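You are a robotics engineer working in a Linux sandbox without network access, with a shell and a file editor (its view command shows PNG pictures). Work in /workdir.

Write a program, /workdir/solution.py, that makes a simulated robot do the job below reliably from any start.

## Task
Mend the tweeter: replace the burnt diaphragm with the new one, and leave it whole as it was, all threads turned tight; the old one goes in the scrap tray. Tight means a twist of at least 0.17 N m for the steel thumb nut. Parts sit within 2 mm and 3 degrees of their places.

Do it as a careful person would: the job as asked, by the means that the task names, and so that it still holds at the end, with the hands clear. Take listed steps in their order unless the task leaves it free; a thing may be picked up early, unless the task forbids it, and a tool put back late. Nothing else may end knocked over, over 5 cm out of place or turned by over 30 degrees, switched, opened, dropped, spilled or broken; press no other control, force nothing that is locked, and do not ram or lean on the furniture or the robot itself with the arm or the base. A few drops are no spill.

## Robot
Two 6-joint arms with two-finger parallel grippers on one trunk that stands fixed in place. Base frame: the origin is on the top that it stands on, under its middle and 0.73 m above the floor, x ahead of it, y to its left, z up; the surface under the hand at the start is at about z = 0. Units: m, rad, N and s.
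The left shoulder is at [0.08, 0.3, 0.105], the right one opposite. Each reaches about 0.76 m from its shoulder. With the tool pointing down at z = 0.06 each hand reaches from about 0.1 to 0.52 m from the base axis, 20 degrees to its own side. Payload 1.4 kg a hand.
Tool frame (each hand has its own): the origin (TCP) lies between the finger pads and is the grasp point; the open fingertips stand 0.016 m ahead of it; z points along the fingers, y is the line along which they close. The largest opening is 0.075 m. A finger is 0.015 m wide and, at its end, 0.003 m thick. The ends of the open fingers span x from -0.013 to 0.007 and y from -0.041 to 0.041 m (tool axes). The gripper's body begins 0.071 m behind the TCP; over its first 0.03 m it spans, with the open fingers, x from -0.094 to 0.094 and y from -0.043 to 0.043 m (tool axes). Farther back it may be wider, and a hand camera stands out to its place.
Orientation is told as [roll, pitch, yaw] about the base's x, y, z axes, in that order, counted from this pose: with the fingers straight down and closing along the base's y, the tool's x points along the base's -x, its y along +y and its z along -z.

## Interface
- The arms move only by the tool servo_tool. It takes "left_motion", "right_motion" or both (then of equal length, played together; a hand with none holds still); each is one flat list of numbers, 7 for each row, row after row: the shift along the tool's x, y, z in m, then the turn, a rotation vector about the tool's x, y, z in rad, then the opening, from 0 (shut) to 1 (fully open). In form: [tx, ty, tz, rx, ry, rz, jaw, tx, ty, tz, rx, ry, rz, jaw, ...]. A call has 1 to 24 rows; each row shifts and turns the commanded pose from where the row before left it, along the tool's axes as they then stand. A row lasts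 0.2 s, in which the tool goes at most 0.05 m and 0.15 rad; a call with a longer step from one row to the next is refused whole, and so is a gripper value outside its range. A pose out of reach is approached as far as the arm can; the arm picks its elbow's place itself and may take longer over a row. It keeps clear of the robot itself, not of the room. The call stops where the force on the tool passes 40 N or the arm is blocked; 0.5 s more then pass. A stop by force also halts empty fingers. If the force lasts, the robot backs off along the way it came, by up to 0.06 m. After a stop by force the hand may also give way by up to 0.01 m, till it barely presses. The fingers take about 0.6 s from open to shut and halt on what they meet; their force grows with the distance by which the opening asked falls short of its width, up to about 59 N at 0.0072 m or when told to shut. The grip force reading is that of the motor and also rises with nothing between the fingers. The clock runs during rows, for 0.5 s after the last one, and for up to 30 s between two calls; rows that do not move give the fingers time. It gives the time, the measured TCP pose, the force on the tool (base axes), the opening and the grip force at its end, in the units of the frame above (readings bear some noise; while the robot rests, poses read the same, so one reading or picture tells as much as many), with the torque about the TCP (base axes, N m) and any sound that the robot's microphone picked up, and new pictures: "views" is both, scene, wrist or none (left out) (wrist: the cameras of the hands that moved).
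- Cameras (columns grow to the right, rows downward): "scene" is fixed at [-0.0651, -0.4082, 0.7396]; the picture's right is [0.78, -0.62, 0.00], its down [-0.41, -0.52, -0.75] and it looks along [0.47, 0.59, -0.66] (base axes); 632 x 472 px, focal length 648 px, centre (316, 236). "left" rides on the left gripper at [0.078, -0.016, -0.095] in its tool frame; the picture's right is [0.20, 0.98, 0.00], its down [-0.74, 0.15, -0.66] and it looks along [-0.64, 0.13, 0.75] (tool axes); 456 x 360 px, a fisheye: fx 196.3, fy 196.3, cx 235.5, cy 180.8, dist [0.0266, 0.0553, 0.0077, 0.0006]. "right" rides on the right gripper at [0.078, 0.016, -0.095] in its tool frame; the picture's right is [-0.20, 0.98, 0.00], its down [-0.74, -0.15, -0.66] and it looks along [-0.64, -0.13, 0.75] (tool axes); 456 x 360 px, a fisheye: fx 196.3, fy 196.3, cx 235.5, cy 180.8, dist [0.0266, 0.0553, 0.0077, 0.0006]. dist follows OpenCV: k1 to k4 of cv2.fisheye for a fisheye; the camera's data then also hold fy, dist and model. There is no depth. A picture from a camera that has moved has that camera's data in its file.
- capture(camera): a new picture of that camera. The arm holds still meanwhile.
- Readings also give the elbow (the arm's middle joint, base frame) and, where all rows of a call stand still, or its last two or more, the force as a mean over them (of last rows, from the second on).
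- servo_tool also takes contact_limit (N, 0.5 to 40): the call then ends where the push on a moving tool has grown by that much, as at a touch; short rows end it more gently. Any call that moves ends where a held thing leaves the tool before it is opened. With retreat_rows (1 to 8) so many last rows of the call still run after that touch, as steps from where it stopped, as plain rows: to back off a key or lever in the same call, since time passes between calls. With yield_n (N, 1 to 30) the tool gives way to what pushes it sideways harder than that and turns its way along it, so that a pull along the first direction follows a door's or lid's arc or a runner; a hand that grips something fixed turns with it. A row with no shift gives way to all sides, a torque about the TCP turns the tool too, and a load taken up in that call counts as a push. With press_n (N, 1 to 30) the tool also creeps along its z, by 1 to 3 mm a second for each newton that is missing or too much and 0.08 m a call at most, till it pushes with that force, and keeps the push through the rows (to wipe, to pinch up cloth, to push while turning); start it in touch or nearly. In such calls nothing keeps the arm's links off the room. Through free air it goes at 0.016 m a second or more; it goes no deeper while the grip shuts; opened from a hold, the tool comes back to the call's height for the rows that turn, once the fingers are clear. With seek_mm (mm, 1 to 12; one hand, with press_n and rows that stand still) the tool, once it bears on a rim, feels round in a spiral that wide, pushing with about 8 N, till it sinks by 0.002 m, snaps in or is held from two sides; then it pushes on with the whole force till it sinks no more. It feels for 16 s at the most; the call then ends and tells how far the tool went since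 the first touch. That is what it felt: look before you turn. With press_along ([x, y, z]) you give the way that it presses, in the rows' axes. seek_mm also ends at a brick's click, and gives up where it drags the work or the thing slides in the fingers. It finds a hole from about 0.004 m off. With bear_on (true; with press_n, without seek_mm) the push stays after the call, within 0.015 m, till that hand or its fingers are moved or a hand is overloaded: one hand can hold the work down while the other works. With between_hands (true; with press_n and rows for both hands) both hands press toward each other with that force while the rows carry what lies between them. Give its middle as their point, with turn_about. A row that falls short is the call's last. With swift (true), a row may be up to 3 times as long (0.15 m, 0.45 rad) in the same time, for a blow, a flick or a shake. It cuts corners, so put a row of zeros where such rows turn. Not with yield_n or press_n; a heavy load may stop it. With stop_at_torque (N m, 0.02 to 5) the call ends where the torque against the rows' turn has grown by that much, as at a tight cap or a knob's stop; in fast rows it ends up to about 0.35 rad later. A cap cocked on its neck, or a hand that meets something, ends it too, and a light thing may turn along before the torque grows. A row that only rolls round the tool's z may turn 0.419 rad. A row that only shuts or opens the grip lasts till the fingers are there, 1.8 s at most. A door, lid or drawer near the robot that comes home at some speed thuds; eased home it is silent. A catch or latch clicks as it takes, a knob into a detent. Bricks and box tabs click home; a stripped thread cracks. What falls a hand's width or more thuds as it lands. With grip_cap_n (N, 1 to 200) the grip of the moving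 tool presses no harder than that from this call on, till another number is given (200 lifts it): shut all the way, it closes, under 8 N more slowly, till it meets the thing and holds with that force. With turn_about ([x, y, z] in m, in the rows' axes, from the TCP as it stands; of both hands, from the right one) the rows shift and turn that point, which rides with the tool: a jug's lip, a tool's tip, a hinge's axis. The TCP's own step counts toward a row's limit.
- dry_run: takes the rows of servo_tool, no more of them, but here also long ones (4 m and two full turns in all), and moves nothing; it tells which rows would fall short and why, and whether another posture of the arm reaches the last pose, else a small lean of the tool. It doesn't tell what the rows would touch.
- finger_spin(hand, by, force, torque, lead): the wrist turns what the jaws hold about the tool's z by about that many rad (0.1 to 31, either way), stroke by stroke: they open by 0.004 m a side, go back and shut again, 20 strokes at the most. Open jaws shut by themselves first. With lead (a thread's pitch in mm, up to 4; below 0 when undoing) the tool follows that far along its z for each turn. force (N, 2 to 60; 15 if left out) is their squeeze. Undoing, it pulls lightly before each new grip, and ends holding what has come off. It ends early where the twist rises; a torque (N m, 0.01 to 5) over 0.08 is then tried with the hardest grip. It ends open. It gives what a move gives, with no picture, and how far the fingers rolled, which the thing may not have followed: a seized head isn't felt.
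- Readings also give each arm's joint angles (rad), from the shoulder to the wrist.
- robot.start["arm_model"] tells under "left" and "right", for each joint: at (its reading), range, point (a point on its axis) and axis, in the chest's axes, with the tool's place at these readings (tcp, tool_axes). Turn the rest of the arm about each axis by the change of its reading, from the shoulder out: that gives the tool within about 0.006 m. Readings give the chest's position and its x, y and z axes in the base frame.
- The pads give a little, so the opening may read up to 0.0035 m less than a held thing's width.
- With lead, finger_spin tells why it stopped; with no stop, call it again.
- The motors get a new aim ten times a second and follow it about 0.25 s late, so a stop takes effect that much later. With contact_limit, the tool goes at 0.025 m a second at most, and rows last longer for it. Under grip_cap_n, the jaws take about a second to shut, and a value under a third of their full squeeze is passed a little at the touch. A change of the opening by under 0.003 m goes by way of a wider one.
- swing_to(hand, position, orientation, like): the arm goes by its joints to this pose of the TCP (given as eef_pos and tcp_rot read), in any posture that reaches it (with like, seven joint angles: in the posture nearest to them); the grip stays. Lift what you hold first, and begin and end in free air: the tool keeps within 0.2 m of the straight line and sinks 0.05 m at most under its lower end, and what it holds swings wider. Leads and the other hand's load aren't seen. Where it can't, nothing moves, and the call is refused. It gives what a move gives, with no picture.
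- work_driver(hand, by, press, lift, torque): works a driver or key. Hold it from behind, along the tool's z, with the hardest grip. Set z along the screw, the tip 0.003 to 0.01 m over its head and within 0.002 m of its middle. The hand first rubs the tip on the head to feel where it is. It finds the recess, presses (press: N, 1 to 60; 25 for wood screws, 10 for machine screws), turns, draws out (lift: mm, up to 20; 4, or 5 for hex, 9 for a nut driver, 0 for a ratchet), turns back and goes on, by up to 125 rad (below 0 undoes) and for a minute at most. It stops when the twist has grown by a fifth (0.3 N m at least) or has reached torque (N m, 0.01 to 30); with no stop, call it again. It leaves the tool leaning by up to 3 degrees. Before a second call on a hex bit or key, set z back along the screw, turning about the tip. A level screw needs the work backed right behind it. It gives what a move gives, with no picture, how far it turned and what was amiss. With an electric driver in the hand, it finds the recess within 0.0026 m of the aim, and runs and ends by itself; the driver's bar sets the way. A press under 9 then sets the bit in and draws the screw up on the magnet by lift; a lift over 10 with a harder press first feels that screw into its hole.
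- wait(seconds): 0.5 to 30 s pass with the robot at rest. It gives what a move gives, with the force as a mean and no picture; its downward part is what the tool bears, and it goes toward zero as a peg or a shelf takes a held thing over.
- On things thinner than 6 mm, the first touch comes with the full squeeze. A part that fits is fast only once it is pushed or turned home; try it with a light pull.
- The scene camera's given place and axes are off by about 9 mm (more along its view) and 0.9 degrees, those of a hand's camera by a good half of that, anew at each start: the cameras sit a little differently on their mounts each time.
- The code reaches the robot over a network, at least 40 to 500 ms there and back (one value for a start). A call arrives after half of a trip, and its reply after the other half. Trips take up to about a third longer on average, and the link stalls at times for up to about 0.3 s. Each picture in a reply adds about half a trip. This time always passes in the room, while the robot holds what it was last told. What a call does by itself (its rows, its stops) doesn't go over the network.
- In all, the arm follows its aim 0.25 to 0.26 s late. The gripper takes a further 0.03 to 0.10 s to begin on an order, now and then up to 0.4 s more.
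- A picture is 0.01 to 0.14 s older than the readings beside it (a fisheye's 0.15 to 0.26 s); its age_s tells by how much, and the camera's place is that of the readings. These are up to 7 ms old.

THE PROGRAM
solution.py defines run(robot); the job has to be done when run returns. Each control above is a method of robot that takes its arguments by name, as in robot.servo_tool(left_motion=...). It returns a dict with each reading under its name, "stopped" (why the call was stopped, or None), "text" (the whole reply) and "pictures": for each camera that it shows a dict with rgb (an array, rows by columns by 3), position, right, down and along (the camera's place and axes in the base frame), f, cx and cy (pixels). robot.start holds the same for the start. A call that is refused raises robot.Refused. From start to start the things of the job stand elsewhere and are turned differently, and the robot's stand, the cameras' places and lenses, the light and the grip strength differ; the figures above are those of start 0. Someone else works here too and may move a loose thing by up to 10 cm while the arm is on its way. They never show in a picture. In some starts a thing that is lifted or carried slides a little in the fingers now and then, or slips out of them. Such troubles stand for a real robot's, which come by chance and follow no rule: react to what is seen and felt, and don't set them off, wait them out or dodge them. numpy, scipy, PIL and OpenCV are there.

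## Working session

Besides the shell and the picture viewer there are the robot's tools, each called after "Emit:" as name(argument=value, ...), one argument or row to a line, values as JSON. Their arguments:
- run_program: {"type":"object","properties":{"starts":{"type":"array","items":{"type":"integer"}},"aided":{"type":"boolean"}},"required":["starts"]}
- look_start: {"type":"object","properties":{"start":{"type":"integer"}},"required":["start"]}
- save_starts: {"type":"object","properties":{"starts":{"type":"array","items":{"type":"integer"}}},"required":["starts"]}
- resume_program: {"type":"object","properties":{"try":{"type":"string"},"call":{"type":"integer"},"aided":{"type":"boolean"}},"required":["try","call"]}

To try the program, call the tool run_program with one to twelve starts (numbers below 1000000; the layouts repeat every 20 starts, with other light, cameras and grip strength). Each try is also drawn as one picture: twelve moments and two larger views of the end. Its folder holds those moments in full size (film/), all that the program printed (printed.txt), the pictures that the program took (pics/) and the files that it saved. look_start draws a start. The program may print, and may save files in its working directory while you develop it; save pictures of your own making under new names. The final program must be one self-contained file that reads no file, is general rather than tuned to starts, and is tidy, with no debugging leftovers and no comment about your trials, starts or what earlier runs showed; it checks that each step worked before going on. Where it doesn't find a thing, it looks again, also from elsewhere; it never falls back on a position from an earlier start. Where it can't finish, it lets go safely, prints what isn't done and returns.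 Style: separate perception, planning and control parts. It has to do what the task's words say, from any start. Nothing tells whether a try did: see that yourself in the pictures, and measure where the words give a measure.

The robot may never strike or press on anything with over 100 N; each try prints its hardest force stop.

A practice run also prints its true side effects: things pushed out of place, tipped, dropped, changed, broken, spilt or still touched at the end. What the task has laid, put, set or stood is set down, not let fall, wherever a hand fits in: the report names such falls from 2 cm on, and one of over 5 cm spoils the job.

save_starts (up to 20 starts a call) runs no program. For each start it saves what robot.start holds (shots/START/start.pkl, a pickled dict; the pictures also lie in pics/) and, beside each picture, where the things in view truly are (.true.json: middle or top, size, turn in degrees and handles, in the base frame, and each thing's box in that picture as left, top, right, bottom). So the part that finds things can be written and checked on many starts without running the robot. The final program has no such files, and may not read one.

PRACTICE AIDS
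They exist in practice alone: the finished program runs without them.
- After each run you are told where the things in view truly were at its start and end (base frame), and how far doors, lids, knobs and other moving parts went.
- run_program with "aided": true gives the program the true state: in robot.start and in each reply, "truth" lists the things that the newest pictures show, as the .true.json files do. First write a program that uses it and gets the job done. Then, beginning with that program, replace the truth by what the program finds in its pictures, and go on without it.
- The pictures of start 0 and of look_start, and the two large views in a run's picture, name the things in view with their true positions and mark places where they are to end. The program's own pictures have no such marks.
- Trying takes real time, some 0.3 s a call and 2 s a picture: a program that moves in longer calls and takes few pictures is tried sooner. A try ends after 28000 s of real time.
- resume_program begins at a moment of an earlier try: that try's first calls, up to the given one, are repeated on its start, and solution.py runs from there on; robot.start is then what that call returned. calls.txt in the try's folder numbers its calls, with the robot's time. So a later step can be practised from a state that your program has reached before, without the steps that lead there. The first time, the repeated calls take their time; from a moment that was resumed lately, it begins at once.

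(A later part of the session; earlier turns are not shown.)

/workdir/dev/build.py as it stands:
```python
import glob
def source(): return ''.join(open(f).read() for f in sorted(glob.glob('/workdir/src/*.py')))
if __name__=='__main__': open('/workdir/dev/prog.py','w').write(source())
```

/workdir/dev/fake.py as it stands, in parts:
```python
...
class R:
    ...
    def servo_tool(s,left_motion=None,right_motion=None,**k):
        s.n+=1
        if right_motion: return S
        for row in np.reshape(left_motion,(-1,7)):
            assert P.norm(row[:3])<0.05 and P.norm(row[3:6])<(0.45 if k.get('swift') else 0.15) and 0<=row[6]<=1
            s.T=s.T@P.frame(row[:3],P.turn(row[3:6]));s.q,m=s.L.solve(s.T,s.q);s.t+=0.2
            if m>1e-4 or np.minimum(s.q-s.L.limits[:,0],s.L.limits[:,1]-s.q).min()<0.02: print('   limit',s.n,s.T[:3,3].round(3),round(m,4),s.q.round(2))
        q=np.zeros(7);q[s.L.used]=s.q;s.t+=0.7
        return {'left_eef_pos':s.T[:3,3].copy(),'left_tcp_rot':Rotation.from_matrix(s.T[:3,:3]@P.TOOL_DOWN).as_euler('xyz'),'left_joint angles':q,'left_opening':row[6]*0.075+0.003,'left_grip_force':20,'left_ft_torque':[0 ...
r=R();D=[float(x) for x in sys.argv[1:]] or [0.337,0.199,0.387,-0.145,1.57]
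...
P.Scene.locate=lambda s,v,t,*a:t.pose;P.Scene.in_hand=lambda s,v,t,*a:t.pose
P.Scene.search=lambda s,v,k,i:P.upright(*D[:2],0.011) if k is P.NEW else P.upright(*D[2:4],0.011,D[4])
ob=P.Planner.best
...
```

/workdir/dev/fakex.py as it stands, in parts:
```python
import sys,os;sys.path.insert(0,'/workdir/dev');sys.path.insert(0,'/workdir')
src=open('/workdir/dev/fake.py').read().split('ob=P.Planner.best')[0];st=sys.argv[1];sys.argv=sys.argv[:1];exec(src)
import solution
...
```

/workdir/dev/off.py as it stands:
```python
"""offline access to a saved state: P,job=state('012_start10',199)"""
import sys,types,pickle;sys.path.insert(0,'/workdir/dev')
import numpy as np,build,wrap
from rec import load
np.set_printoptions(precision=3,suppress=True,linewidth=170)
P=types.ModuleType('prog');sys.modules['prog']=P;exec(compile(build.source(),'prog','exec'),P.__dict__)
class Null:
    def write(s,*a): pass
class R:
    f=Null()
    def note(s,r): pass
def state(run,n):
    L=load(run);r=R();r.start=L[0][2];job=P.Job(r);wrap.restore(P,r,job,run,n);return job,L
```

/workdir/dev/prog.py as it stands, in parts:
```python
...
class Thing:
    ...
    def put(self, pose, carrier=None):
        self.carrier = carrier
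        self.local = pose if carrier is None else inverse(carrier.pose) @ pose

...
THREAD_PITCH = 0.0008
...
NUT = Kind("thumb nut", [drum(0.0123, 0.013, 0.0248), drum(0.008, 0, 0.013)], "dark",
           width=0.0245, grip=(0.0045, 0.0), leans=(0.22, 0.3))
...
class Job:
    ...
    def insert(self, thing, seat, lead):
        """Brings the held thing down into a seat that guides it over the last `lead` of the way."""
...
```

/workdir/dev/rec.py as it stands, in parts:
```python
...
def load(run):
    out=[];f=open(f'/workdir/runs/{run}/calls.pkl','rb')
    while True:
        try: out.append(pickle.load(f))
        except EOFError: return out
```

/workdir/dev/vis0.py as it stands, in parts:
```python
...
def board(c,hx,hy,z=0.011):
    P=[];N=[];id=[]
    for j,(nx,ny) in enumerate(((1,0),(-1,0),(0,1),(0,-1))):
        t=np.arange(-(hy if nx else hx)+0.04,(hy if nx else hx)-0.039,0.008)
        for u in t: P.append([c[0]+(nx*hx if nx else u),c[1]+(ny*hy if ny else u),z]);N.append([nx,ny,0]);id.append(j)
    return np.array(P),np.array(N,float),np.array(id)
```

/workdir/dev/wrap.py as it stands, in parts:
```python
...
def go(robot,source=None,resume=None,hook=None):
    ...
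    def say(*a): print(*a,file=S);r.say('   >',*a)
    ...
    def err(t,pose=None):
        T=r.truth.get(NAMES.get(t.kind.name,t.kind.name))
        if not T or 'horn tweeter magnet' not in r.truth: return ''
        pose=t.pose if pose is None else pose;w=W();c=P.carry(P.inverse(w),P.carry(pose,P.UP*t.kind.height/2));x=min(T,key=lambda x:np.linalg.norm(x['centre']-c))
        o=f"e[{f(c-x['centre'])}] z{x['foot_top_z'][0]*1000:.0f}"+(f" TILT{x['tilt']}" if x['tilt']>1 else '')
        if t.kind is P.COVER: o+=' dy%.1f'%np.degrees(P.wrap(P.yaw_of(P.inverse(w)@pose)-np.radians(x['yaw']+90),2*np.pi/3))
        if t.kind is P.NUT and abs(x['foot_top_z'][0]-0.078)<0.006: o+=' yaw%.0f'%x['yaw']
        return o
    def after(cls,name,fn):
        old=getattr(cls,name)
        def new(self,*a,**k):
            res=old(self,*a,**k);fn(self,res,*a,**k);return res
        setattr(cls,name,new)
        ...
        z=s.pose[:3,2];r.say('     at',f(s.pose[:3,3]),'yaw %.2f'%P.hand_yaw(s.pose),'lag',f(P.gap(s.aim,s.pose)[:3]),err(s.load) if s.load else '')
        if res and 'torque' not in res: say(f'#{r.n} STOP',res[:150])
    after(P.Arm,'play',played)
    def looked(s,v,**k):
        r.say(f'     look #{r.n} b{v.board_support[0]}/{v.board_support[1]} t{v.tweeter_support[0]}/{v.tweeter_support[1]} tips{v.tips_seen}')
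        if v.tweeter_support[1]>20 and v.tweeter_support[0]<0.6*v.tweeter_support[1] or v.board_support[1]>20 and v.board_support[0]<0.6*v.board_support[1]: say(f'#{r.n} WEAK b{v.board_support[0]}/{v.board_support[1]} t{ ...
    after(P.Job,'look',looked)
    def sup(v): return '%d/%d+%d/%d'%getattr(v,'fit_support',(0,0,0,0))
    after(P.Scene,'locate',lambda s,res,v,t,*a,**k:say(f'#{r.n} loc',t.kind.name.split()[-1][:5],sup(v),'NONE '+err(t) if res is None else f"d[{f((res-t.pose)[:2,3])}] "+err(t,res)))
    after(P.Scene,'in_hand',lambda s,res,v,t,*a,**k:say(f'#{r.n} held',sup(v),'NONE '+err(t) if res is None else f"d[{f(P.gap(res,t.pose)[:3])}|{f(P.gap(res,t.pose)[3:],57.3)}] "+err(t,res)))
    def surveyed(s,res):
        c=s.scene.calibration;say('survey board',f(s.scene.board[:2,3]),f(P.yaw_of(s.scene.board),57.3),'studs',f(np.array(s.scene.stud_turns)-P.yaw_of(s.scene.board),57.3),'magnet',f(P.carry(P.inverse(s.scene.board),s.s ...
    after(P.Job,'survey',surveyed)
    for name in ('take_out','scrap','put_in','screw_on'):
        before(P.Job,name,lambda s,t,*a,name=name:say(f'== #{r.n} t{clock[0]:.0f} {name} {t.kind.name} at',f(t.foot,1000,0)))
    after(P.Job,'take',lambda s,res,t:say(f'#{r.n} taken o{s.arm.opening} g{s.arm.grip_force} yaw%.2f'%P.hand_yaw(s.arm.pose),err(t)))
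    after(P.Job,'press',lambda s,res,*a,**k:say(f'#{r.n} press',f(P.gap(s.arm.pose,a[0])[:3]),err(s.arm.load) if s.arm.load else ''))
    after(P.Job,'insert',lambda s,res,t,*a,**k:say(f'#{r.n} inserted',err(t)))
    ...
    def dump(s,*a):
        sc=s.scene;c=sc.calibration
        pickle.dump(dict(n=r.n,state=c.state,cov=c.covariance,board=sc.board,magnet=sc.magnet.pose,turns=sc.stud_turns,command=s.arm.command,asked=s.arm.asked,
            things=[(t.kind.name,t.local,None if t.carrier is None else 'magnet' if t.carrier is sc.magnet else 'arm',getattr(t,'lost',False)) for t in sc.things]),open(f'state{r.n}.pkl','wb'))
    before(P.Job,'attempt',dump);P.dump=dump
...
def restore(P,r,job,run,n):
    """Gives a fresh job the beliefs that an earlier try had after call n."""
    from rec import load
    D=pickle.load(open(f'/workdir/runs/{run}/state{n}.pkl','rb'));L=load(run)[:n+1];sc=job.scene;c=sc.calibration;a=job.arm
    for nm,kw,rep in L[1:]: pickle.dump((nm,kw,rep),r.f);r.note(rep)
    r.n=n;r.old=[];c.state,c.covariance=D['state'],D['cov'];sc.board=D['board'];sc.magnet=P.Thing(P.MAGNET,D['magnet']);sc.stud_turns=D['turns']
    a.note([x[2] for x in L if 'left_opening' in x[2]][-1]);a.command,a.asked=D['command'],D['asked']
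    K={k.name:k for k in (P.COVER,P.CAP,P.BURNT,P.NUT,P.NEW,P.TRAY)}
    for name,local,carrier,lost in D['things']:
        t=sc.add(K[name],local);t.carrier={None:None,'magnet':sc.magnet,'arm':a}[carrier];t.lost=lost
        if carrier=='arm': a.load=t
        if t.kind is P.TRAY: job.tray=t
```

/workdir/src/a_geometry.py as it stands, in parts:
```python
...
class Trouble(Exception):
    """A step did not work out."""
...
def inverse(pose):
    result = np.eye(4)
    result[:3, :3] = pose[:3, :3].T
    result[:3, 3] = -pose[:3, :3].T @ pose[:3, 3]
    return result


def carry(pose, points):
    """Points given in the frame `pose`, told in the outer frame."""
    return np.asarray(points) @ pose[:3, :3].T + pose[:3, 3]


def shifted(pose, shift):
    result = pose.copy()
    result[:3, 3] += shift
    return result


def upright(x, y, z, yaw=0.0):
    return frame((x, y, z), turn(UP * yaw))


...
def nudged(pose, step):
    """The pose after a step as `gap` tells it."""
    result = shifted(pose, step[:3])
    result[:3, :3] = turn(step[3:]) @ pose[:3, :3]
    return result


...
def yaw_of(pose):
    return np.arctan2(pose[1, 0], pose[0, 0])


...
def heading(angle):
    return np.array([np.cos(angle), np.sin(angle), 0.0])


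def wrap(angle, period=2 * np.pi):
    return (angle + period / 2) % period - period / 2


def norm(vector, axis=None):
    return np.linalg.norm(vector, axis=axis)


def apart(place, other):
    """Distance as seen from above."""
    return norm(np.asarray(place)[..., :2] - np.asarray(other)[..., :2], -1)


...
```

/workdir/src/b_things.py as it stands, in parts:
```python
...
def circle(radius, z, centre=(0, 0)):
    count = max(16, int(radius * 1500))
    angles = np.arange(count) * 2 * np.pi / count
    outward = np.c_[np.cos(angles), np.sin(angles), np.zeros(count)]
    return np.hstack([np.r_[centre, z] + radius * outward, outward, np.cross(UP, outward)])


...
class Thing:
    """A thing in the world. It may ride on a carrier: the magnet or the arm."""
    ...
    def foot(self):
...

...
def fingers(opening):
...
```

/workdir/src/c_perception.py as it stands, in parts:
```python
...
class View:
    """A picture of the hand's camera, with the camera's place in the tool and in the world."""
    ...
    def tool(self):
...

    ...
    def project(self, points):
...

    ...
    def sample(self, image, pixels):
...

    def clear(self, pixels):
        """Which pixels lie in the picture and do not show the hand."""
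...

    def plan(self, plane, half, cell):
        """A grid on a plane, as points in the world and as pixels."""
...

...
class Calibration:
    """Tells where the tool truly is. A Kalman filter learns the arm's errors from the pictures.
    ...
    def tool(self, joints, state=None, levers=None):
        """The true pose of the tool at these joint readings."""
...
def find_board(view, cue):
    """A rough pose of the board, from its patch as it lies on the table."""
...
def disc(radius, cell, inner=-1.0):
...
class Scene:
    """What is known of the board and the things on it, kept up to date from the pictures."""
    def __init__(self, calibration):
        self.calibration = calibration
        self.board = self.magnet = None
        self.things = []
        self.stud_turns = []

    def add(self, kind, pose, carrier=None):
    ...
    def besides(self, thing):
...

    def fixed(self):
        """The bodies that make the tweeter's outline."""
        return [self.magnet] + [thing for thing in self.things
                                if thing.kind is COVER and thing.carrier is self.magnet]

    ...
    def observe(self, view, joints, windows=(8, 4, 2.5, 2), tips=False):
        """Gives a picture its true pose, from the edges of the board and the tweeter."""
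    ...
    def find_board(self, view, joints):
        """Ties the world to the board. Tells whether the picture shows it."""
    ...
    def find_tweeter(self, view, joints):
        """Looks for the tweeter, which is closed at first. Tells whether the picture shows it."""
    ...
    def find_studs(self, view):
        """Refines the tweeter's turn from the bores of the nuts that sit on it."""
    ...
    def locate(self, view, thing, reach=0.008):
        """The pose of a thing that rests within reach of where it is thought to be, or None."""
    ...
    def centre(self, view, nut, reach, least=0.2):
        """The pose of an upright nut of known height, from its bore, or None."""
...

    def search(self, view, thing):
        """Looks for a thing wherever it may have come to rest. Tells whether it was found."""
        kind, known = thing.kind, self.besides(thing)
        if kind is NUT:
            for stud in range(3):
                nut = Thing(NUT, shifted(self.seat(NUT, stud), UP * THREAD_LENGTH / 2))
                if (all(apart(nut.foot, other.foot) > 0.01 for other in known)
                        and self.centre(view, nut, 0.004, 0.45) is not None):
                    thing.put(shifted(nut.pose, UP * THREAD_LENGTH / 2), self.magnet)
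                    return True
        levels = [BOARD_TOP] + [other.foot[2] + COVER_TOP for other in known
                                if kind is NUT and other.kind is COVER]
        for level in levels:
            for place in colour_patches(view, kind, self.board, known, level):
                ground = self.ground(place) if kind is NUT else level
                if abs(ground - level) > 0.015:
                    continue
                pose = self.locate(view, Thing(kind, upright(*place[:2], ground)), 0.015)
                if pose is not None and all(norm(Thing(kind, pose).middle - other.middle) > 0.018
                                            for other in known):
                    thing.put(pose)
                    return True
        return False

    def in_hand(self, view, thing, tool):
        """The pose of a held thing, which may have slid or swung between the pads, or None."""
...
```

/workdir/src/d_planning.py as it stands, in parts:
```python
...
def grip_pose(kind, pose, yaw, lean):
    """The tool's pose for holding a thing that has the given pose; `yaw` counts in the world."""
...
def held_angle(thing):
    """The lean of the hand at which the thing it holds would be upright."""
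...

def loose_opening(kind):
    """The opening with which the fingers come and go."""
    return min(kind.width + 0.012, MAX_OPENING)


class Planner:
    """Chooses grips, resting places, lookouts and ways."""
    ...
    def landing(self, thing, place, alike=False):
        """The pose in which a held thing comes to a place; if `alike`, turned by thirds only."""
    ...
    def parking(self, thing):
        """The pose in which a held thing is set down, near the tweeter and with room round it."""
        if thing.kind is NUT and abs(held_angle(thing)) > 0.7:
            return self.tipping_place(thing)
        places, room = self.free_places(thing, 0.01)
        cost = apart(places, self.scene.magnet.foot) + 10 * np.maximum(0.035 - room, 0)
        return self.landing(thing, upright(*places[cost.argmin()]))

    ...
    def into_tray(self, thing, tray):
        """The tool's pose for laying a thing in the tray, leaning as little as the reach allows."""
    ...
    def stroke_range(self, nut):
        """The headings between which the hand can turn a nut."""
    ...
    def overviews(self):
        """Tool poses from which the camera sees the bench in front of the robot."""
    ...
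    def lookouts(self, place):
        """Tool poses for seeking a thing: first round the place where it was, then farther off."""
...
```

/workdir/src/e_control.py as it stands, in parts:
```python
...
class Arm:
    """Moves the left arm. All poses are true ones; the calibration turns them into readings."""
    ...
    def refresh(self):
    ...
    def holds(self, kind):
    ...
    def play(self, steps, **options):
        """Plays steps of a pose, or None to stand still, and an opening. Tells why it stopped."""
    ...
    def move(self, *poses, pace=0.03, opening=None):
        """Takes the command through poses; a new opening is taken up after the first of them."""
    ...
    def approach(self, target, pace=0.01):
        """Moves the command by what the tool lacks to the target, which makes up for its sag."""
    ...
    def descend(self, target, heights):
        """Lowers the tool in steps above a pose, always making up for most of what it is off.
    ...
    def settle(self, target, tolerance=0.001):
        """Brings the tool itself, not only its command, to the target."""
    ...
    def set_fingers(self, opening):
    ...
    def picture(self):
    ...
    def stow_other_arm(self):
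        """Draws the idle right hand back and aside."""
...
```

View /workdir/v/m.png

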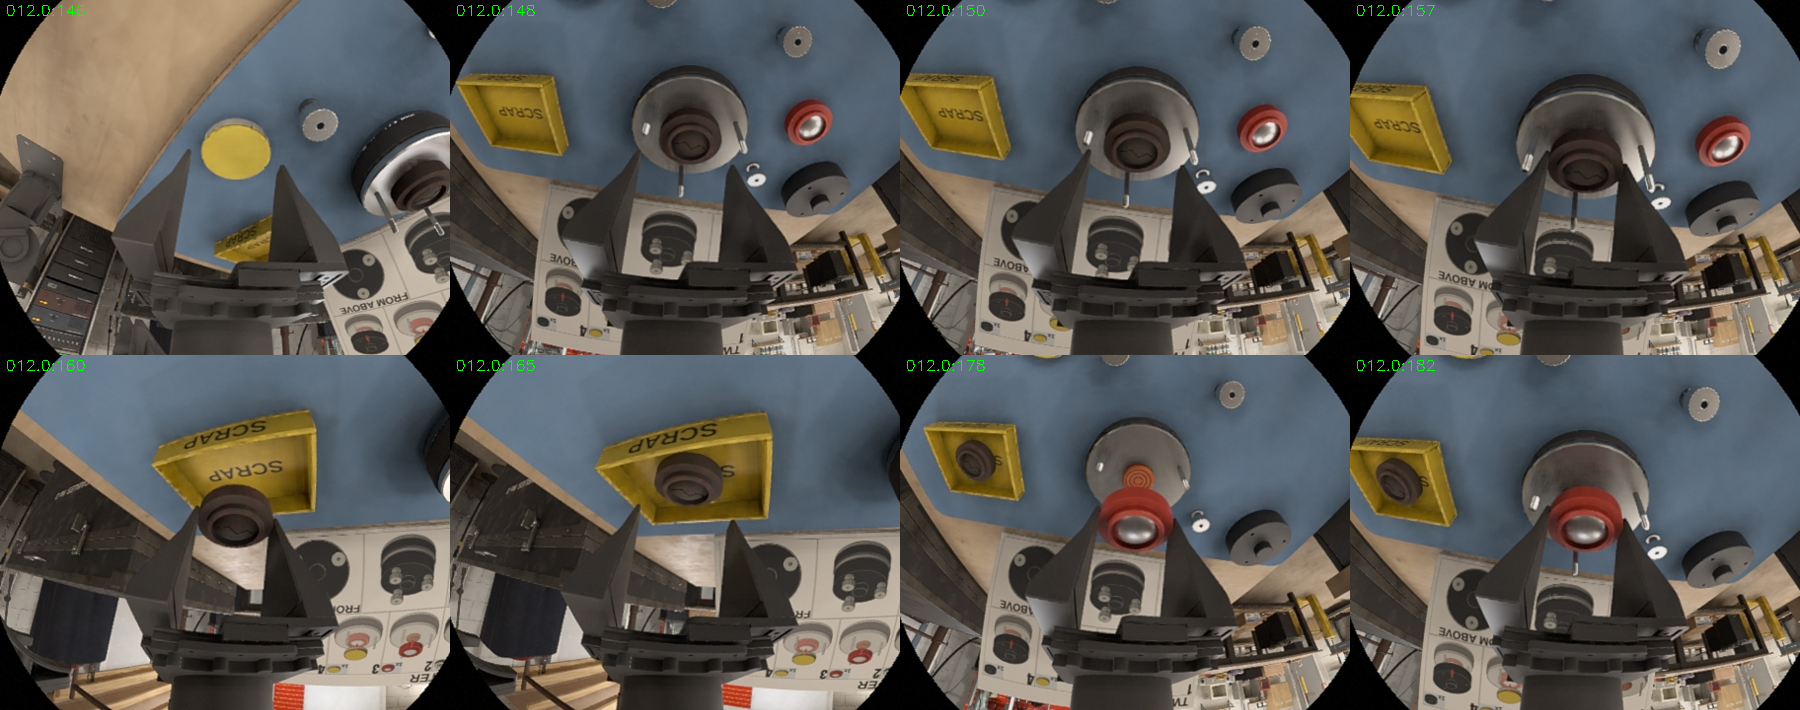

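```bash
cd /workdir && cat > /tmp/col.py <<'E'
import sys,glob;sys.path.insert(0,'/workdir/dev')
from off import *
from nuttest import setup,K
for f in sorted(glob.glob('/workdir/v/views_012*.pkl')):
    D=pickle.load(open(f,'rb'));k=0
    for d in D:
        T={n:(p,c) for n,p,c in d['things']}
        if 'burnt diaphragm' not in T or T['rear cover'][1] or T['damper cap'][1]=='magnet': continue
        v=P.View(d['pic'],d['opening'],d['mount']);v.pose=d['cam'];p,c=T['burnt diaphragm']
        if c=='arm' or P.norm(p[:3,3]-v.eye)>0.22: continue
        def ring(r,z):
            px=v.project(P.carry(p,P.circle(r,z)[:,:3]));px=px[v.clear(px)]
            return np.array([v.sample(v.rgb[...,i],px) for i in range(3)]).T
        gb=np.median(v.rgb[v.board>0.7],axis=0)
        a,b=ring(0.025,0.012),ring(0.034,0.0)
        if len(a)>10 and len(b)>10:
            print(f[-14:-4],d['n'],c,'board',gb,'in',np.percentile(a[:,1],[10,50,90]).round(),np.median(a,0).round(),'out',np.percentile(b[:,1],[10,50,90]).round(),np.median(b,0).round());k+=1
        if k>7: break
E
python3 /tmp/col.py
```

```text
12_start10 182 magnet board [ 70.  86. 101.] in [33. 42. 52.] [55. 42. 35.] out [ 40.  84. 138.] [91. 84. 77.]
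12_start10 184 magnet board [64. 79. 92.] in [29. 38. 46.] [49. 38. 32.] out [ 28.  73. 142.] [79. 73. 65.]
12_start10 188 magnet board [68. 83. 98.] in [26. 35. 45.] [44. 35. 29.] out [  6.  43. 162.] [50. 43. 37.]
12_start10 191 magnet board [55. 69. 81.] in [17. 27. 31.] [35. 27. 23.] out [  4.  35. 139.] [40. 35. 30.]
12_start10 199 None board [ 76.  93. 109.] in [35. 52. 60.] [65. 52. 44.] out [29. 60. 89.] [79. 60. 23.]
12_start10 201 None board [ 71.  87. 102.] in [32. 48. 55.] [61. 48. 41.] out [27. 55. 83.] [74. 55. 21.]
12_start10 203 None board [ 74.  90. 105.] in [33. 50. 57.] [63. 50. 43.] out [27. 58. 86.] [76. 58. 22.]
12_start10 205 None board [68. 84. 98.] in [31. 47. 53.] [59. 47. 40.] out [29. 53. 80.] [72. 53. 20.]
12_start14 147 magnet board [ 70.  90. 113.] in [31. 39. 44.] [48. 39. 36.] out [ 38.  59. 111.] [64. 59. 56.]
12_start14 149 magnet board [ 63.  81. 103.] in [28. 35. 39.] [43. 35. 33.] out [ 31.  57. 106.] [59. 57. 54.]
12_start14 153 magnet board [ 66.  85. 108.] in [22. 30. 37.] [36. 30. 28.] out [ 7. 38. 88.] [39. 38. 37.]
12_start14 156 magnet board [ 66.  85. 107.] in [20. 30. 37.] [35. 30. 28.] out [  5.  35. 114.] [37. 35. 33.]
12_start14 165 None board [ 66.  85. 107.] in [41. 46. 50.] [56. 46. 43.] out [42. 75. 82.] [60. 75. 94.]
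12_start14 166 None board [ 65.  84. 105.] in [40. 46. 48.] [56. 46. 42.] out [39. 74. 83.] [58. 74. 94.]
12_start14 170 None board [ 70.  90. 113.] in [48. 50. 52.] [61. 50. 46.] out [49. 81. 89.] [ 66.  81. 102.]
12_start14 172 None board [ 71.  91. 115.] in [47. 50. 53.] [62. 50. 46.] out [44. 80. 90.] [ 65.  80. 101.]
12_start18 145 magnet board [ 71.  94. 116.] in [22. 40. 52.] [46. 40. 36.] out [ 40.  66. 114.] [67. 66. 66.]
12_start18 149 magnet board [ 69.  91. 113.] in [22. 38. 50.] [45. 38. 35.] out [43. 70. 99.] [66. 70. 66.]
12_start18 151 magnet board [ 65.  86. 106.] in [30. 41. 44.] [49. 41. 36.] out [ 40.  52. 102.] [57. 52. 50.]
12_start18 153 magnet board [ 71.  94. 115.] in [33. 43. 47.] [52. 43. 39.] out [ 33.  57. 127.] [62. 57. 53.]
12_start18 157 magnet board [ 76.  99. 122.] in [30. 39. 47.] [46. 39. 35.] out [ 13.  47. 137.] [49. 47. 44.]
12_start18 162 magnet board [ 70.  92. 113.] in [26. 36. 44.] [43. 36. 33.] out [  9.  40. 118.] [42. 40. 38.]
12_start18 170 None board [ 80. 104. 126.] in [42. 51. 74.] [61. 51. 40.] out [ 28.  70. 111.] [84. 70. 27.]
```

```bash
cd /workdir && mkdir -p bak && cp -r src bak/src_0330 && python3 - <<'E'
import re
def sub(path,a,b,n=1):
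    s=open(path).read();assert s.count(a)>=1,(path,a);assert n!=1 or s.count(a)==1,(path,a,s.count(a));open(path,'w').write(s.replace(a,b))
C='src/c_perception.py';D='src/d_planning.py';F='src/f_job.py';E='src/e_control.py'
sub(C,'''        """Looks for a thing wherever it may have come to rest. Tells whether it was found."""
        kind, known = thing.kind, self.besides(thing)
        if kind is NUT:
            for stud in range(3):
                nut = Thing(NUT, shifted(self.seat(NUT, stud), UP * THREAD_LENGTH / 2))
                if (all(apart(nut.foot, other.foot) > 0.01 for other in known)
                        and self.centre(view, nut, 0.004, 0.45) is not None):
                    thing.put(shifted(nut.pose, UP * THREAD_LENGTH / 2), self.magnet)
                    return True
''','''        """Looks for a thing wherever it may have come to rest. Tells whether it was found."""
        kind, known = thing.kind, self.besides(thing)
        if (kind is NUT and self.find_on_stud(view, thing)
                or kind is BURNT and self.find_in_tray(view, thing)):
            return True
''')
sub(C,'''    def search(self, view, thing):
''','''    def find_on_stud(self, view, nut):
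        """Looks for a nut on the studs that no other nut is known to be on."""
        for stud in range(3):
            guess = Thing(NUT, shifted(self.seat(NUT, stud), UP * THREAD_LENGTH / 2))
            if (all(apart(guess.foot, other.foot) > 0.01 for other in self.besides(nut))
                    and self.centre(view, guess, 0.004, 0.45) is not None):
                nut.put(shifted(guess.pose, UP * THREAD_LENGTH / 2), self.magnet)
                return True
        return False

    def find_in_tray(self, view, thing):
        """Looks in the tray for a patch of the thing's size that is neither tray nor board."""
        cell, height = 0.002, thing.kind.height / 2
        points, pixels = view.plan(shifted(self.tray.pose, UP * (TRAY_WALL + height)), TRAY_HALF, cell)
        foreign = (view.clear(pixels) & (view.sample(view.cues["yellow"][1], pixels) < 0.45)
                   & (view.sample(view.board, pixels) < 0.5))
        kernel = disc(0.8 * thing.kind.radius, cell)
        share = cv2.filter2D(foreign.astype(np.float32), -1, kernel / kernel.sum(),
                             borderType=cv2.BORDER_CONSTANT)
        if share.max() < 0.75:
            return False
        thing.put(upright(*(points[share > share.max() - 0.05].mean(0) - UP * height)), self.tray)
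        return True

    def search(self, view, thing):
''')
sub(C,"        self.board = self.magnet = None\n","        self.board = self.magnet = self.tray = None\n")
sub(C,'''    def find_on_stud(''','''    def gauge(self, view, nut, height):
        """The pose of a held nut whose foot is at a known height, or None."""
        return self.centre(view, Thing(NUT, shifted(nut.pose, UP * (height - nut.foot[2]))), 0.01)

    def find_on_stud(''')
sub(D,'''def loose_opening(kind):''','''def held_toppled(thing):
    return thing.kind is NUT and abs(held_angle(thing)) > 0.65


def loose_opening(kind):''')
sub(D,"        if thing.kind is NUT and abs(held_angle(thing)) > 0.7:\n","        if held_toppled(thing):\n")
E
cat > src/f_job.py <<'E'


# ---------------------------------------------------------------------------------------------
# The job
# ---------------------------------------------------------------------------------------------

LIGHT_SQUEEZE = 0.0035
FIRM_SQUEEZE = 0.007
TIGHT_STOP = 0.38
TRIES = 6
SEAT_LEADS = {NEW: POLE_HEIGHT, CAP: 0.006, COVER: 0.016, NUT: 0.0065}
SEARCH_PATTERN = [np.zeros(3)] * 3 + [0.0012 * heading(sixths * np.pi / 3)
                                      for sixths in (0, 3, 1, 4, 2, 5)]


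class Job:
    """Does the repair with the left hand, looking and checking as it goes."""

    def __init__(self, robot):
        calibration = Calibration(robot.start)
        self.arm, self.scene = Arm(robot, calibration), Scene(calibration)
        self.planner = Planner(self.scene)

    # Looking

    def look(self, **options):
        view = self.arm.picture()
        self.scene.observe(view, self.arm.joints, **options)
        self.arm.refresh()
        return view

    def travel(self, goal, opening=None):
        arm = self.arm
        sag = UP * max(arm.aim[2, 3] - arm.pose[2, 3], 0)
        route = self.planner.route(arm.pose, goal, arm.load)
        arm.move(*[shifted(pose, sag) for pose in route], opening=opening)

    def survey(self):
        """Finds the board and the tweeter, and learns the arm's errors. Gives the old parts."""
        arm, scene = self.arm, self.scene
        arm.stow_other_arm()
        for lookout in self.planner.overviews():
            arm.move(shifted(arm.aim, UP * max(0.15 - arm.aim[2, 3], 0)), lookout)
            view = arm.picture()
            if ((scene.board is not None or scene.find_board(view, arm.joints))
                    and scene.find_tweeter(view, arm.joints)):
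                break
        else:
            raise Trouble("the tweeter is not in sight")
        arm.refresh()
        stack = [scene.add(kind, scene.seat(kind), scene.magnet) for kind in (COVER, CAP, BURNT)]
        nuts = [scene.add(NUT, scene.seat(NUT, stud), scene.magnet) for stud in range(3)]
        for station in self.planner.survey():
            self.travel(station)
            view = self.look(windows=(14, 8, 4, 2.5, 2), tips=True)
            if apart(view.eye, scene.magnet.foot) < 0.14:
                scene.find_studs(view)
        if len(scene.stud_turns) < 3:
            raise Trouble("the thumb nuts are not in sight")
        return stack, nuts

    def seek(self, thing):
        """Looks for a thing from here, and then from one lookout after another."""
        scene, thing.lost = self.scene, True
        for lookout in [None] + self.planner.lookouts(thing.middle):
            if lookout is not None:
                self.travel(lookout, MAX_OPENING)
            view = self.look()
            if (scene.find_tweeter(view, self.arm.joints) if thing is scene.magnet
                    else scene.search(view, thing)):
                thing.lost = False
                return
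        raise Trouble(f"the {thing.kind.name} is not in sight")

    def spot(self, thing, reach=0.008):
        """Corrects the place of a thing from a new picture."""
        scene, view = self.scene, self.look()
        if thing.carrier is scene.magnet:
            agree, sought = view.tweeter_support
            if sought > 30 and agree < 0.3 * sought:
                scene.magnet.lost = True
                raise Trouble("the tweeter is not where it was")
            return
        pose, axis = scene.locate(view, thing, reach), thing.pose[:3, 2]
        if pose is None:
            thing.lost = True
            raise Trouble(f"the {thing.kind.name} is not where it was")
        thing.put(pose)
        if pose[:3, 2] @ axis < 0.9:
            raise Trouble(f"the {thing.kind.name} does not rest as it seemed to")

    def sits(self, thing, seat):
        """Whether a new picture shows the thing in its seat."""
        thing.put(seat, self.scene.magnet)
        view = self.look()
        if thing.kind is NUT:
            pose = self.scene.centre(view, thing, 0.008)
        else:
            pose = self.scene.locate(view, thing)
        return pose is not None and apart(pose[:3, 3], thing.foot) < 0.0018

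    # Taking and setting down

    def reach_for(self, thing, hand=None):
        """Brings the open fingers round a thing, watching that it stays where it is."""
        arm, kind = self.arm, thing.kind
        grip = inverse(thing.pose) @ (self.planner.grip(thing) if hand is None else hand)
        above = kind.height - kind.grip[0] + 0.005
        self.travel(shifted(thing.pose @ grip, UP * (above + 0.015)), loose_opening(kind))
        self.spot(thing, 0.015)
        arm.approach(shifted(thing.pose @ grip, UP * (above + 0.005)))
        self.spot(thing)
        arm.descend(thing.pose @ grip, (above, 0.005, 0.0))
        if not thing.toppled:
            self.spot(thing)
        arm.settle(thing.pose @ grip, 0.0012)

    def take(self, thing):
        """Grips a thing, learns how it lies in the hand, and lifts it clear."""
        arm, kind = self.arm, thing.kind
        self.reach_for(thing)
        arm.set_fingers(kind.width - (FIRM_SQUEEZE if kind is COVER else LIGHT_SQUEEZE))
        if not arm.holds(kind):
            raise Trouble("the fingers did not meet it")
        if not thing.toppled:
            self.spot(thing, 0.005)
        on_studs = kind is COVER and apart(thing.foot, self.scene.magnet.foot) < 0.02
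        thing.put(thing.pose, arm)
        arm.load, start = thing, arm.pose
        for height in (0.006, 0.014, 0.028) if on_studs else (0.014,):
            arm.approach(shifted(start, UP * height), pace=0.006)

    def check_grip(self, thing):
        """Looks how the held thing lies in the fingers. Tells whether it is as it was taken."""
        pose = self.scene.in_hand(self.look(), thing, self.arm.pose)
        if pose is None:
            return False
        change = gap(pose, thing.pose)
        steady = norm(change[:3]) < 0.002 and norm(change[3:5]) < 0.05
        if thing.kind is COVER or not steady:
            thing.put(pose, self.arm)
        return steady

    def let_go(self, pose, carrier=None):
        """Opens the fingers and rises from the thing, which is left in the given pose."""
        arm, thing = self.arm, self.arm.load
        arm.load = None
        thing.put(pose, carrier)
        arm.set_fingers(loose_opening(thing.kind))
        arm.approach(shifted(arm.pose, UP * (thing.kind.height - thing.kind.grip[0] + 0.012)))

    def press(self, hand, depth, pace=0.005):
        """Lowers the command till it lies `depth` below the given pose of the tool."""
        aim = nudged(self.arm.aim, gap(hand, self.arm.pose))
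        aim[2, 3] = hand[2, 3] - depth
        self.arm.move(aim, pace=pace)

    def set_down(self, thing):
        """Puts the held thing on a free place of the board."""
        place, toppled = self.planner.parking(thing), held_toppled(thing)
        self.travel(shifted(place, UP * 0.015) @ inverse(thing.local))
        if not toppled:
            self.check_grip(thing)
        self.press(place @ inverse(thing.local), 0.002)
        self.let_go(shifted(place, np.r_[(thing.foot - place[:3, 3])[:2], 0]))
        if toppled:
            self.travel(self.planner.lookouts(thing.middle)[0])
            self.seek(thing)
        else:
            self.spot(thing)

    def stand_up(self, nut):
        """Turns a nut that has fallen over up again, by a quarter each time."""
        for _ in range(5):
            if not nut.toppled:
                return
            self.take(nut)
            self.set_down(nut)
        raise Trouble("it does not stay upright")

    def insert(self, thing, seat):
        """Brings the held thing down into a seat that guides it over the last of the way."""
        arm, magnet, lead = self.arm, self.scene.magnet, SEAT_LEADS[thing.kind]
        clear = BOARD_TOP + STUD_TOP + 0.01 - seat[2, 3]
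        seat = inverse(magnet.pose) @ seat

        def hand(offset=0.0):
            return shifted(magnet.pose @ seat, offset) @ inverse(thing.local)

        def lacking():
            return arm.pose[2, 3] - hand()[2, 3]

        def check_grip():
            if not self.check_grip(thing):
                raise Trouble("it has slid in the fingers")

        self.travel(hand(UP * (clear + 0.006)))
        check_grip()
        if clear > lead + 0.02:
            arm.descend(hand(), (clear - 0.002, lead + 0.018))
        for count, offset in enumerate(SEARCH_PATTERN):
            arm.approach(hand(offset + UP * (lead + 0.012)))
            if count == 0 or thing.kind is not NUT:
                check_grip()
            arm.descend(hand(offset), lead + np.array([0.008, 0.005, 0.002, -0.004]))
            if lacking() > lead - 0.0025:
                arm.move(shifted(arm.aim, -UP * 0.002))
            if lacking() < lead - 0.0025:
                break
            if thing.kind is NUT:
                # Standing on the stud's end, the nut is at a known height: a picture tells the rest.
                pose = self.scene.gauge(self.look(), thing, BOARD_TOP + STUD_TOP)
                if pose is None:
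                    raise Trouble("it has slid in the fingers")
                thing.put(pose, arm)
        else:
            raise Trouble("it does not find its seat")
        enough = 0.002 if thing.kind is NUT else 0.0013
        for _ in range(5):
            if lacking() > 0.008:
                arm.descend(hand(), (0.007,))
            arm.move(shifted(arm.aim, -UP * (lacking() + 0.001)), pace=0.004)
            for _ in range(2):
                if lacking() > enough:
                    self.wiggle()
            if lacking() <= enough:
                return
            arm.approach(hand(UP * 0.011))
            self.check_grip(thing)
        raise Trouble("it does not go down into its seat")

    def wiggle(self):
        """Works the held thing round and to and fro, a little beyond the joints' friction."""
        middle = self.arm.aim
        outward = heading(self.planner.linkage.bearing(middle[:3, 3]))
        self.arm.move(*[nudged(middle, np.r_[0.004 * np.sin(phase) * outward
                                             + 0.0025 * np.cos(phase) * np.cross(UP, outward),
                                             0.02 * np.sin(2 * phase) * UP])
                        for phase in np.arange(12) * np.pi / 6], middle)

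    # Turning the nuts

    def stroke(self, nut, start, end, squeeze, press=0.0, **options):
        """Takes a new grip at one heading and turns the nut to another. Tells why it stopped."""
        arm, loose, shut = self.arm, loose_opening(NUT), NUT.width - squeeze

        def arc(first, last, pace, rise, opening):
            shares = np.linspace(0, 1, int(np.ceil(abs(last - first) / pace)) + 1)[1:]
            return [(shifted(grip_pose(NUT, nut.pose, first + (last - first) * share, NUT.leans[0]),
                             UP * rise(share)), opening) for share in shares]

        yaw = self.planner.yaw(arm.aim)
        steps = [(grip_pose(NUT, nut.pose, yaw, NUT.leans[0]), arm.asked), (None, loose)]
        steps += arc(yaw, start, 0.42, lambda share: 0, loose) + [(None, loose), (None, shut)]
        travel = THREAD_PITCH * (end - start) / (2 * np.pi)
        if options:
            arm.play(steps, swift=True)
            stopped = arm.play(arc(start, end, 0.1, lambda share: travel * share - press, shut),
                               **options)
        else:
            stopped = arm.play(steps + arc(start, end, 0.42, lambda share: travel * share - press,
                                           shut), swift=True)
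        if not arm.holds(NUT):
            raise Trouble("the fingers did not meet it")
        lowest = self.scene.seat(NUT)[2, 3]
        height = np.clip(nut.foot[2] + travel, lowest, lowest + THREAD_LENGTH)
        nut.put(upright(*nut.foot[:2], height), self.scene.magnet)
        return stopped

    def comes_off(self, nut):
        """Pulls lightly on the gripped nut. Tells whether it follows."""
        arm, start, aim = self.arm, self.arm.pose, self.arm.aim
        arm.move(shifted(aim, UP * 0.016), pace=0.005)
        if arm.pose[2, 3] - start[2, 3] < 0.0075:
            return False
        nut.put(arm.pose @ inverse(start) @ nut.pose, arm)
        arm.load = nut
        return True

    def reach_for_nut(self, nut):
        bearing = self.planner.linkage.bearing(nut.foot)
        self.reach_for(nut, grip_pose(NUT, nut.pose, bearing, NUT.leans[0]))

    def unscrew(self, nut):
        self.reach_for_nut(nut)
        low, high = self.planner.stroke_range(nut)
        top = self.scene.seat(NUT)[2, 3] + THREAD_LENGTH
        for _ in range(24):
            self.stroke(nut, low, high, LIGHT_SQUEEZE)
            if nut.foot[2] > top - 0.3 * THREAD_PITCH and self.comes_off(nut):
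                return
        raise Trouble("it does not come off its stud")

    def tighten(self, nut):
        """Runs a nut down its stud, and turns it on till a firm stroke is stopped at once again."""
        low, high = self.planner.stroke_range(nut)
        start, seated = (low + high) / 2 + 1.15, self.scene.seat(NUT)[2, 3]
        while nut.foot[2] > seated + 0.3 * THREAD_PITCH:
            self.stroke(nut, high, low, LIGHT_SQUEEZE, press=0.003)
        resisted = False
        for _ in range(20):
            stopped = self.stroke(nut, start, start - 2.3, FIRM_SQUEEZE, press=0.002,
                                  stop_at_torque=TIGHT_STOP)
            slid = not stopped and self.arm.torque > 0.3
            halted = bool(stopped) and "torque" in stopped
            if resisted and (slid or halted and start - self.planner.yaw(self.arm.pose) < 1.0):
                return
            resisted = slid or halted
        raise Trouble("it does not get tight")

    # The steps of the repair. Each goes on from wherever its thing is.

    def take_out(self, thing):
        scene = self.scene
        if thing.kind is NUT and thing.carrier is scene.magnet:
            self.unscrew(thing)
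        elif apart(thing.middle, scene.magnet.foot) < MAGNET.radius + thing.kind.radius + 0.01:
            self.take(thing)
        if self.arm.load is thing:
            self.set_down(thing)
        if thing.kind is NUT:
            self.stand_up(thing)

    def scrap(self, thing):
        arm, tray = self.arm, self.scene.tray
        if thing.carrier is tray:
            return
        self.take(thing)
        self.travel(shifted(self.planner.into_tray(thing, tray), UP * 0.04))
        self.spot(tray, 0.015)
        hand = self.planner.into_tray(thing, tray)
        arm.approach(shifted(hand, UP * 0.035))
        self.press(hand, 0.001, pace=0.007)
        self.let_go(thing.pose)
        self.seek(thing)
        if thing.carrier is not tray:
            raise Trouble("it does not lie in the tray")

    def put_in(self, thing):
        kind, scene = thing.kind, self.scene
        self.take(thing)
        seat = self.planner.landing(thing, scene.seat(kind), alike=kind is COVER)
        self.insert(thing, seat)
        self.let_go(thing.pose, scene.magnet)
        if not self.sits(thing, upright(*scene.seat(kind)[:3, 3], yaw_of(seat))):
            raise Trouble("it does not sit in its place")

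    def screw_on(self, nut):
        arm, scene = self.arm, self.scene
        if nut.carrier is scene.magnet:
            self.reach_for_nut(nut)
        else:
            self.stand_up(nut)
            self.take(nut)
            start = shifted(scene.seat(NUT, scene.free_studs(nut)[0]), UP * THREAD_LENGTH)
            start = inverse(scene.magnet.pose) @ self.planner.landing(nut, start)
            self.insert(nut, scene.magnet.pose @ start)
            view, start = self.look(), scene.magnet.pose @ start
            seen = scene.gauge(view, nut, start[2, 3])
            if seen is None or apart(seen[:3, 3], start[:3, 3]) > 0.0025:
                raise Trouble("it is not on its stud")
            arm.load = None
            nut.put(start, scene.magnet)
            arm.set_fingers(loose_opening(NUT))
        self.tighten(nut)
        arm.load = nut
        self.let_go(nut.pose, scene.magnet)
        if not self.sits(nut, nut.pose):
            raise Trouble("it is not down on the cover")

    def recover(self, thing, trouble):
        """After a mishap, whatever is no longer safe in the fingers has to be sought anew."""
        arm = self.arm
        print(f"{thing.kind.name}: {trouble}")
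        if arm.load and arm.holds(arm.load.kind):
            return
        if arm.load:
            thing.put(upright(*thing.foot[:2], BOARD_TOP))
        if arm.load or thing.kind is NUT or thing.carrier is not self.scene.magnet:
            thing.lost = True
        arm.load = None
        arm.set_fingers(max(arm.asked, loose_opening(thing.kind)))

    def attempt(self, step, thing):
        """Does a step, and does it again where it did not work out."""
        for _ in range(TRIES):
            try:
                if self.arm.load:
                    self.set_down(self.arm.load)
                for other in [self.scene.magnet] + self.scene.things:
                    if other.lost:
                        self.seek(other)
                return step(thing)
            except Trouble as trouble:
                self.recover(thing, trouble)
        raise Trouble(f"the {thing.kind.name} could not be handled")

    def steps(self):
        scene = self.scene
        (cover, cap, burnt), nuts = self.survey()
        new, scene.tray = (scene.add(kind, scene.magnet.pose) for kind in (NEW, TRAY))
        new.lost = scene.tray.lost = True
        return ([(self.take_out, thing) for thing in nuts + [cover, cap]] + [(self.scrap, burnt)]
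                + [(self.put_in, thing) for thing in (new, cap, cover)]
                + [(self.screw_on, nut) for nut in nuts])

    def run(self):
        for step in self.steps():
            self.attempt(*step)
        self.travel(self.planner.overviews()[0], MAX_OPENING)


def run(robot):
    Job(robot).run()
E
python3 - <<'E'
def sub(path,a,b):
    s=open(path).read();assert s.count(a)==1,(path,a,s.count(a));open(path,'w').write(s.replace(a,b))
C='/workdir/src/c_perception.py'
sub(C,'''        for stud in range(3):
            guess = Thing(NUT, shifted(self.seat(NUT, stud), UP * THREAD_LENGTH / 2))
            if (all(apart(guess.foot, other.foot) > 0.01 for other in self.besides(nut))
                    and self.centre(view, guess, 0.004, 0.45) is not None):
''','''        for stud in self.free_studs(nut):
            guess = Thing(NUT, shifted(self.seat(NUT, stud), UP * THREAD_LENGTH / 2))
            if self.centre(view, guess, 0.004, 0.45) is not None:
''')
sub(C,'''    def fixed(self):
''','''    def free_studs(self, nut):
        """The studs that no other nut is on."""
        taken = [other.foot for other in self.besides(nut) if other.carrier is self.magnet]
        return [stud for stud in range(3)
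                if all(apart(self.seat(NUT, stud)[:3, 3], foot) > 0.01 for foot in taken)]

    def fixed(self):
''')
E
```

```text
(no output)
```

```bash
cd /workdir && python3 - <<'E'
def sub(path,a,b):
    s=open(path).read();assert s.count(a)==1,(path,a,s.count(a));open(path,'w').write(s.replace(a,b))
F='src/f_job.py'
sub(F,'''    def tighten(self, nut):
        """Runs a nut down its stud, and turns it on till a firm stroke is stopped at once again."""
        low, high = self.planner.stroke_range(nut)
        start, seated = (low + high) / 2 + 1.15, self.scene.seat(NUT)[2, 3]
        while nut.foot[2] > seated + 0.3 * THREAD_PITCH:
            self.stroke(nut, high, low, LIGHT_SQUEEZE, press=0.003)
        resisted = False
        for _ in range(20):
''','''    def run_down(self, nut):
        """Spins a nut from the start of its thread till it is nearly down."""
        low, high = self.planner.stroke_range(nut)
        nearly = self.scene.seat(NUT)[2, 3] + 0.15 * THREAD_PITCH
        while (left := 2 * np.pi * (nut.foot[2] - nearly) / THREAD_PITCH) > 1:
            self.stroke(nut, high, max(low, high - left), LIGHT_SQUEEZE, press=0.003)

    def tighten(self, nut):
        """Turns a nut on till a firm stroke is stopped, and the next one is stopped at once."""
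        start, resisted = np.mean(self.planner.stroke_range(nut)) + 1.15, False
        for _ in range(24):
''')
sub(F,'''            arm.set_fingers(loose_opening(NUT))
        self.tighten(nut)
        arm.load = nut
        self.let_go(nut.pose, scene.magnet)
        if not self.sits(nut, nut.pose):
''','''            arm.set_fingers(loose_opening(NUT))
            self.run_down(nut)
        self.tighten(nut)
        arm.load, seat = nut, upright(*nut.foot[:2], scene.seat(NUT)[2, 3])
        self.let_go(seat, scene.magnet)
        if not self.sits(nut, seat):
''')
sub(F,"TRIES = 6","TRIES = 8")
W='dev/wrap.py'
sub(W,"'magnet' if t.carrier is sc.magnet else 'arm'","'magnet' if t.carrier is sc.magnet else 'tray' if t.carrier is sc.tray else 'arm'")
sub(W,"""        t=sc.add(K[name],local);t.carrier={None:None,'magnet':sc.magnet,'arm':a}[carrier];t.lost=lost
        if carrier=='arm': a.load=t
        if t.kind is P.TRAY: job.tray=t""","""        t=sc.add(K[name],local);t.carrier=carrier;t.lost=lost
        if carrier=='arm': a.load=t
        if t.kind is P.TRAY: sc.tray=t
    for t in sc.things: t.carrier={None:None,'magnet':sc.magnet,'arm':a,'tray':sc.tray}[t.carrier]""")
sub(W,"    def surveyed(","""    after(P.Scene,'gauge',lambda s,res,v,t,h:say(f'#{r.n} gauge','NONE' if res is None else f"d[{f((res-t.pose)[:3,3])}] "+err(t,res)))
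    after(P.Scene,'search',lambda s,res,v,t:say(f'#{r.n} search',t.kind.name,res,f(t.middle,1000,0),'axis',f(t.pose[:3,2],1,2),err(t)))
    after(P.Job,'sits',lambda s,res,t,*a:say(f'#{r.n} sits',res,err(t)))
    def surveyed(""")
sub(W,"""f"d[{f((res-t.pose)[:2,3])}] "+err(t,res)))
    after(P.Scene,'in_hand'""","""f"d[{f((res-t.pose)[:2,3])}] "+err(t,res)+(' axis '+f(res[:3,2],1,2) if res[2,2]<0.99 else '')))
    after(P.Scene,'in_hand'""")
K='dev/fake.py'
sub(K,"P.Scene.search=lambda s,v,k,i:P.upright(*D[:2],0.011) if k is P.NEW else P.upright(*D[2:4],0.011,D[4])","""def search(s,v,t):
    if t.kind is P.BURNT: t.put(t.pose,s.tray)
    elif t.kind is P.NEW: t.put(P.upright(*D[:2],0.011))
    elif t.kind is P.TRAY: t.put(P.upright(*D[2:4],0.011,D[4]))
    return True
P.Scene.search=search;P.View.tweeter_support=(0,0);P.Scene.centre=lambda s,v,t,*a:t.pose""")
sub(K,"'stopped':None","'stopped':None")
E
python3 dev/build.py && cd /tmp && python3 /workdir/dev/fake.py | tail -32
```

```text
thumb nut [ 0.296 -0.029  0.032] yaw -1.31 lean 0.22 clear 12.8 room 0.61 0.06s
thumb nut [0.255 0.11  0.032] yaw -0.52 lean 0.22 clear 14.4 room 0.76 0.07s
thumb nut [0.256 0.021 0.032] yaw -1.05 lean 0.22 clear 16.1 room 0.73 0.05s
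rear cover [0.363 0.065 0.094] yaw -0.00 lean 0.25 clear 10.7 room 0.42 0.04s
rear cover [0.435 0.292 0.058] yaw 0.00 lean 0.25 clear 64.0 room 0.63 0.04s
damper cap [0.364 0.065 0.078] yaw -0.00 lean 0.12 clear 8.1 room 0.34 0.04s
damper cap [0.449 0.175 0.03 ] yaw -0.26 lean 0.12 clear 12.9 room 0.47 0.04s
burnt diaphragm [0.363 0.065 0.066] yaw -0.00 lean 0.15 clear 5.5 room 0.41 0.05s
burnt diaphragm [ 0.381 -0.142  0.036] yaw -0.52 lean 0.45 clear 11.0 room 0.27 0.52s
burnt diaphragm [ 0.381 -0.142  0.036] yaw -0.52 lean 0.45 clear 11.0 room 0.27 0.54s
new diaphragm [0.334 0.2   0.03 ] yaw -0.26 lean 0.10 clear 19.0 room 0.64 0.06s
new diaphragm [0.364 0.065 0.066] yaw 0.00 lean 0.10 clear 7.2 room 0.36 0.04s
damper cap [0.449 0.175 0.03 ] yaw -0.26 lean 0.12 clear 12.9 room 0.47 0.06s
damper cap [0.364 0.065 0.078] yaw -0.00 lean 0.12 clear 8.1 room 0.34 0.04s
rear cover [0.435 0.292 0.058] yaw 0.00 lean 0.25 clear 64.0 room 0.63 0.04s
rear cover [0.363 0.065 0.094] yaw -0.00 lean 0.25 clear 10.7 room 0.42 0.03s
thumb nut [ 0.296 -0.029  0.032] yaw -1.31 lean 0.22 clear 15.3 room 0.61 0.18s
thumb nut [0.408 0.066 0.102] yaw -0.52 lean 0.22 clear 14.7 room 0.33 0.06s
thumb nut [0.255 0.11  0.032] yaw -0.52 lean 0.22 clear 14.3 room 0.77 0.12s
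thumb nut [0.344 0.104 0.102] yaw -0.79 lean 0.22 clear 12.6 room 0.45 0.03s
thumb nut [0.256 0.021 0.032] yaw -1.05 lean 0.22 clear 16.0 room 0.73 0.12s
thumb nut [0.346 0.03  0.102] yaw -1.57 lean 0.22 clear 14.6 room 0.31 0.06s
348 667.7000000000143 32.4173583984375
```

```bash
cd /workdir && cat > dev/stub.py <<'E'
import sys; sys.path.insert(0,'/workdir/dev'); import wrap
def run(robot): wrap.go(robot)
E
cp dev/stub.py solution.py
```

```text
(no output)
```

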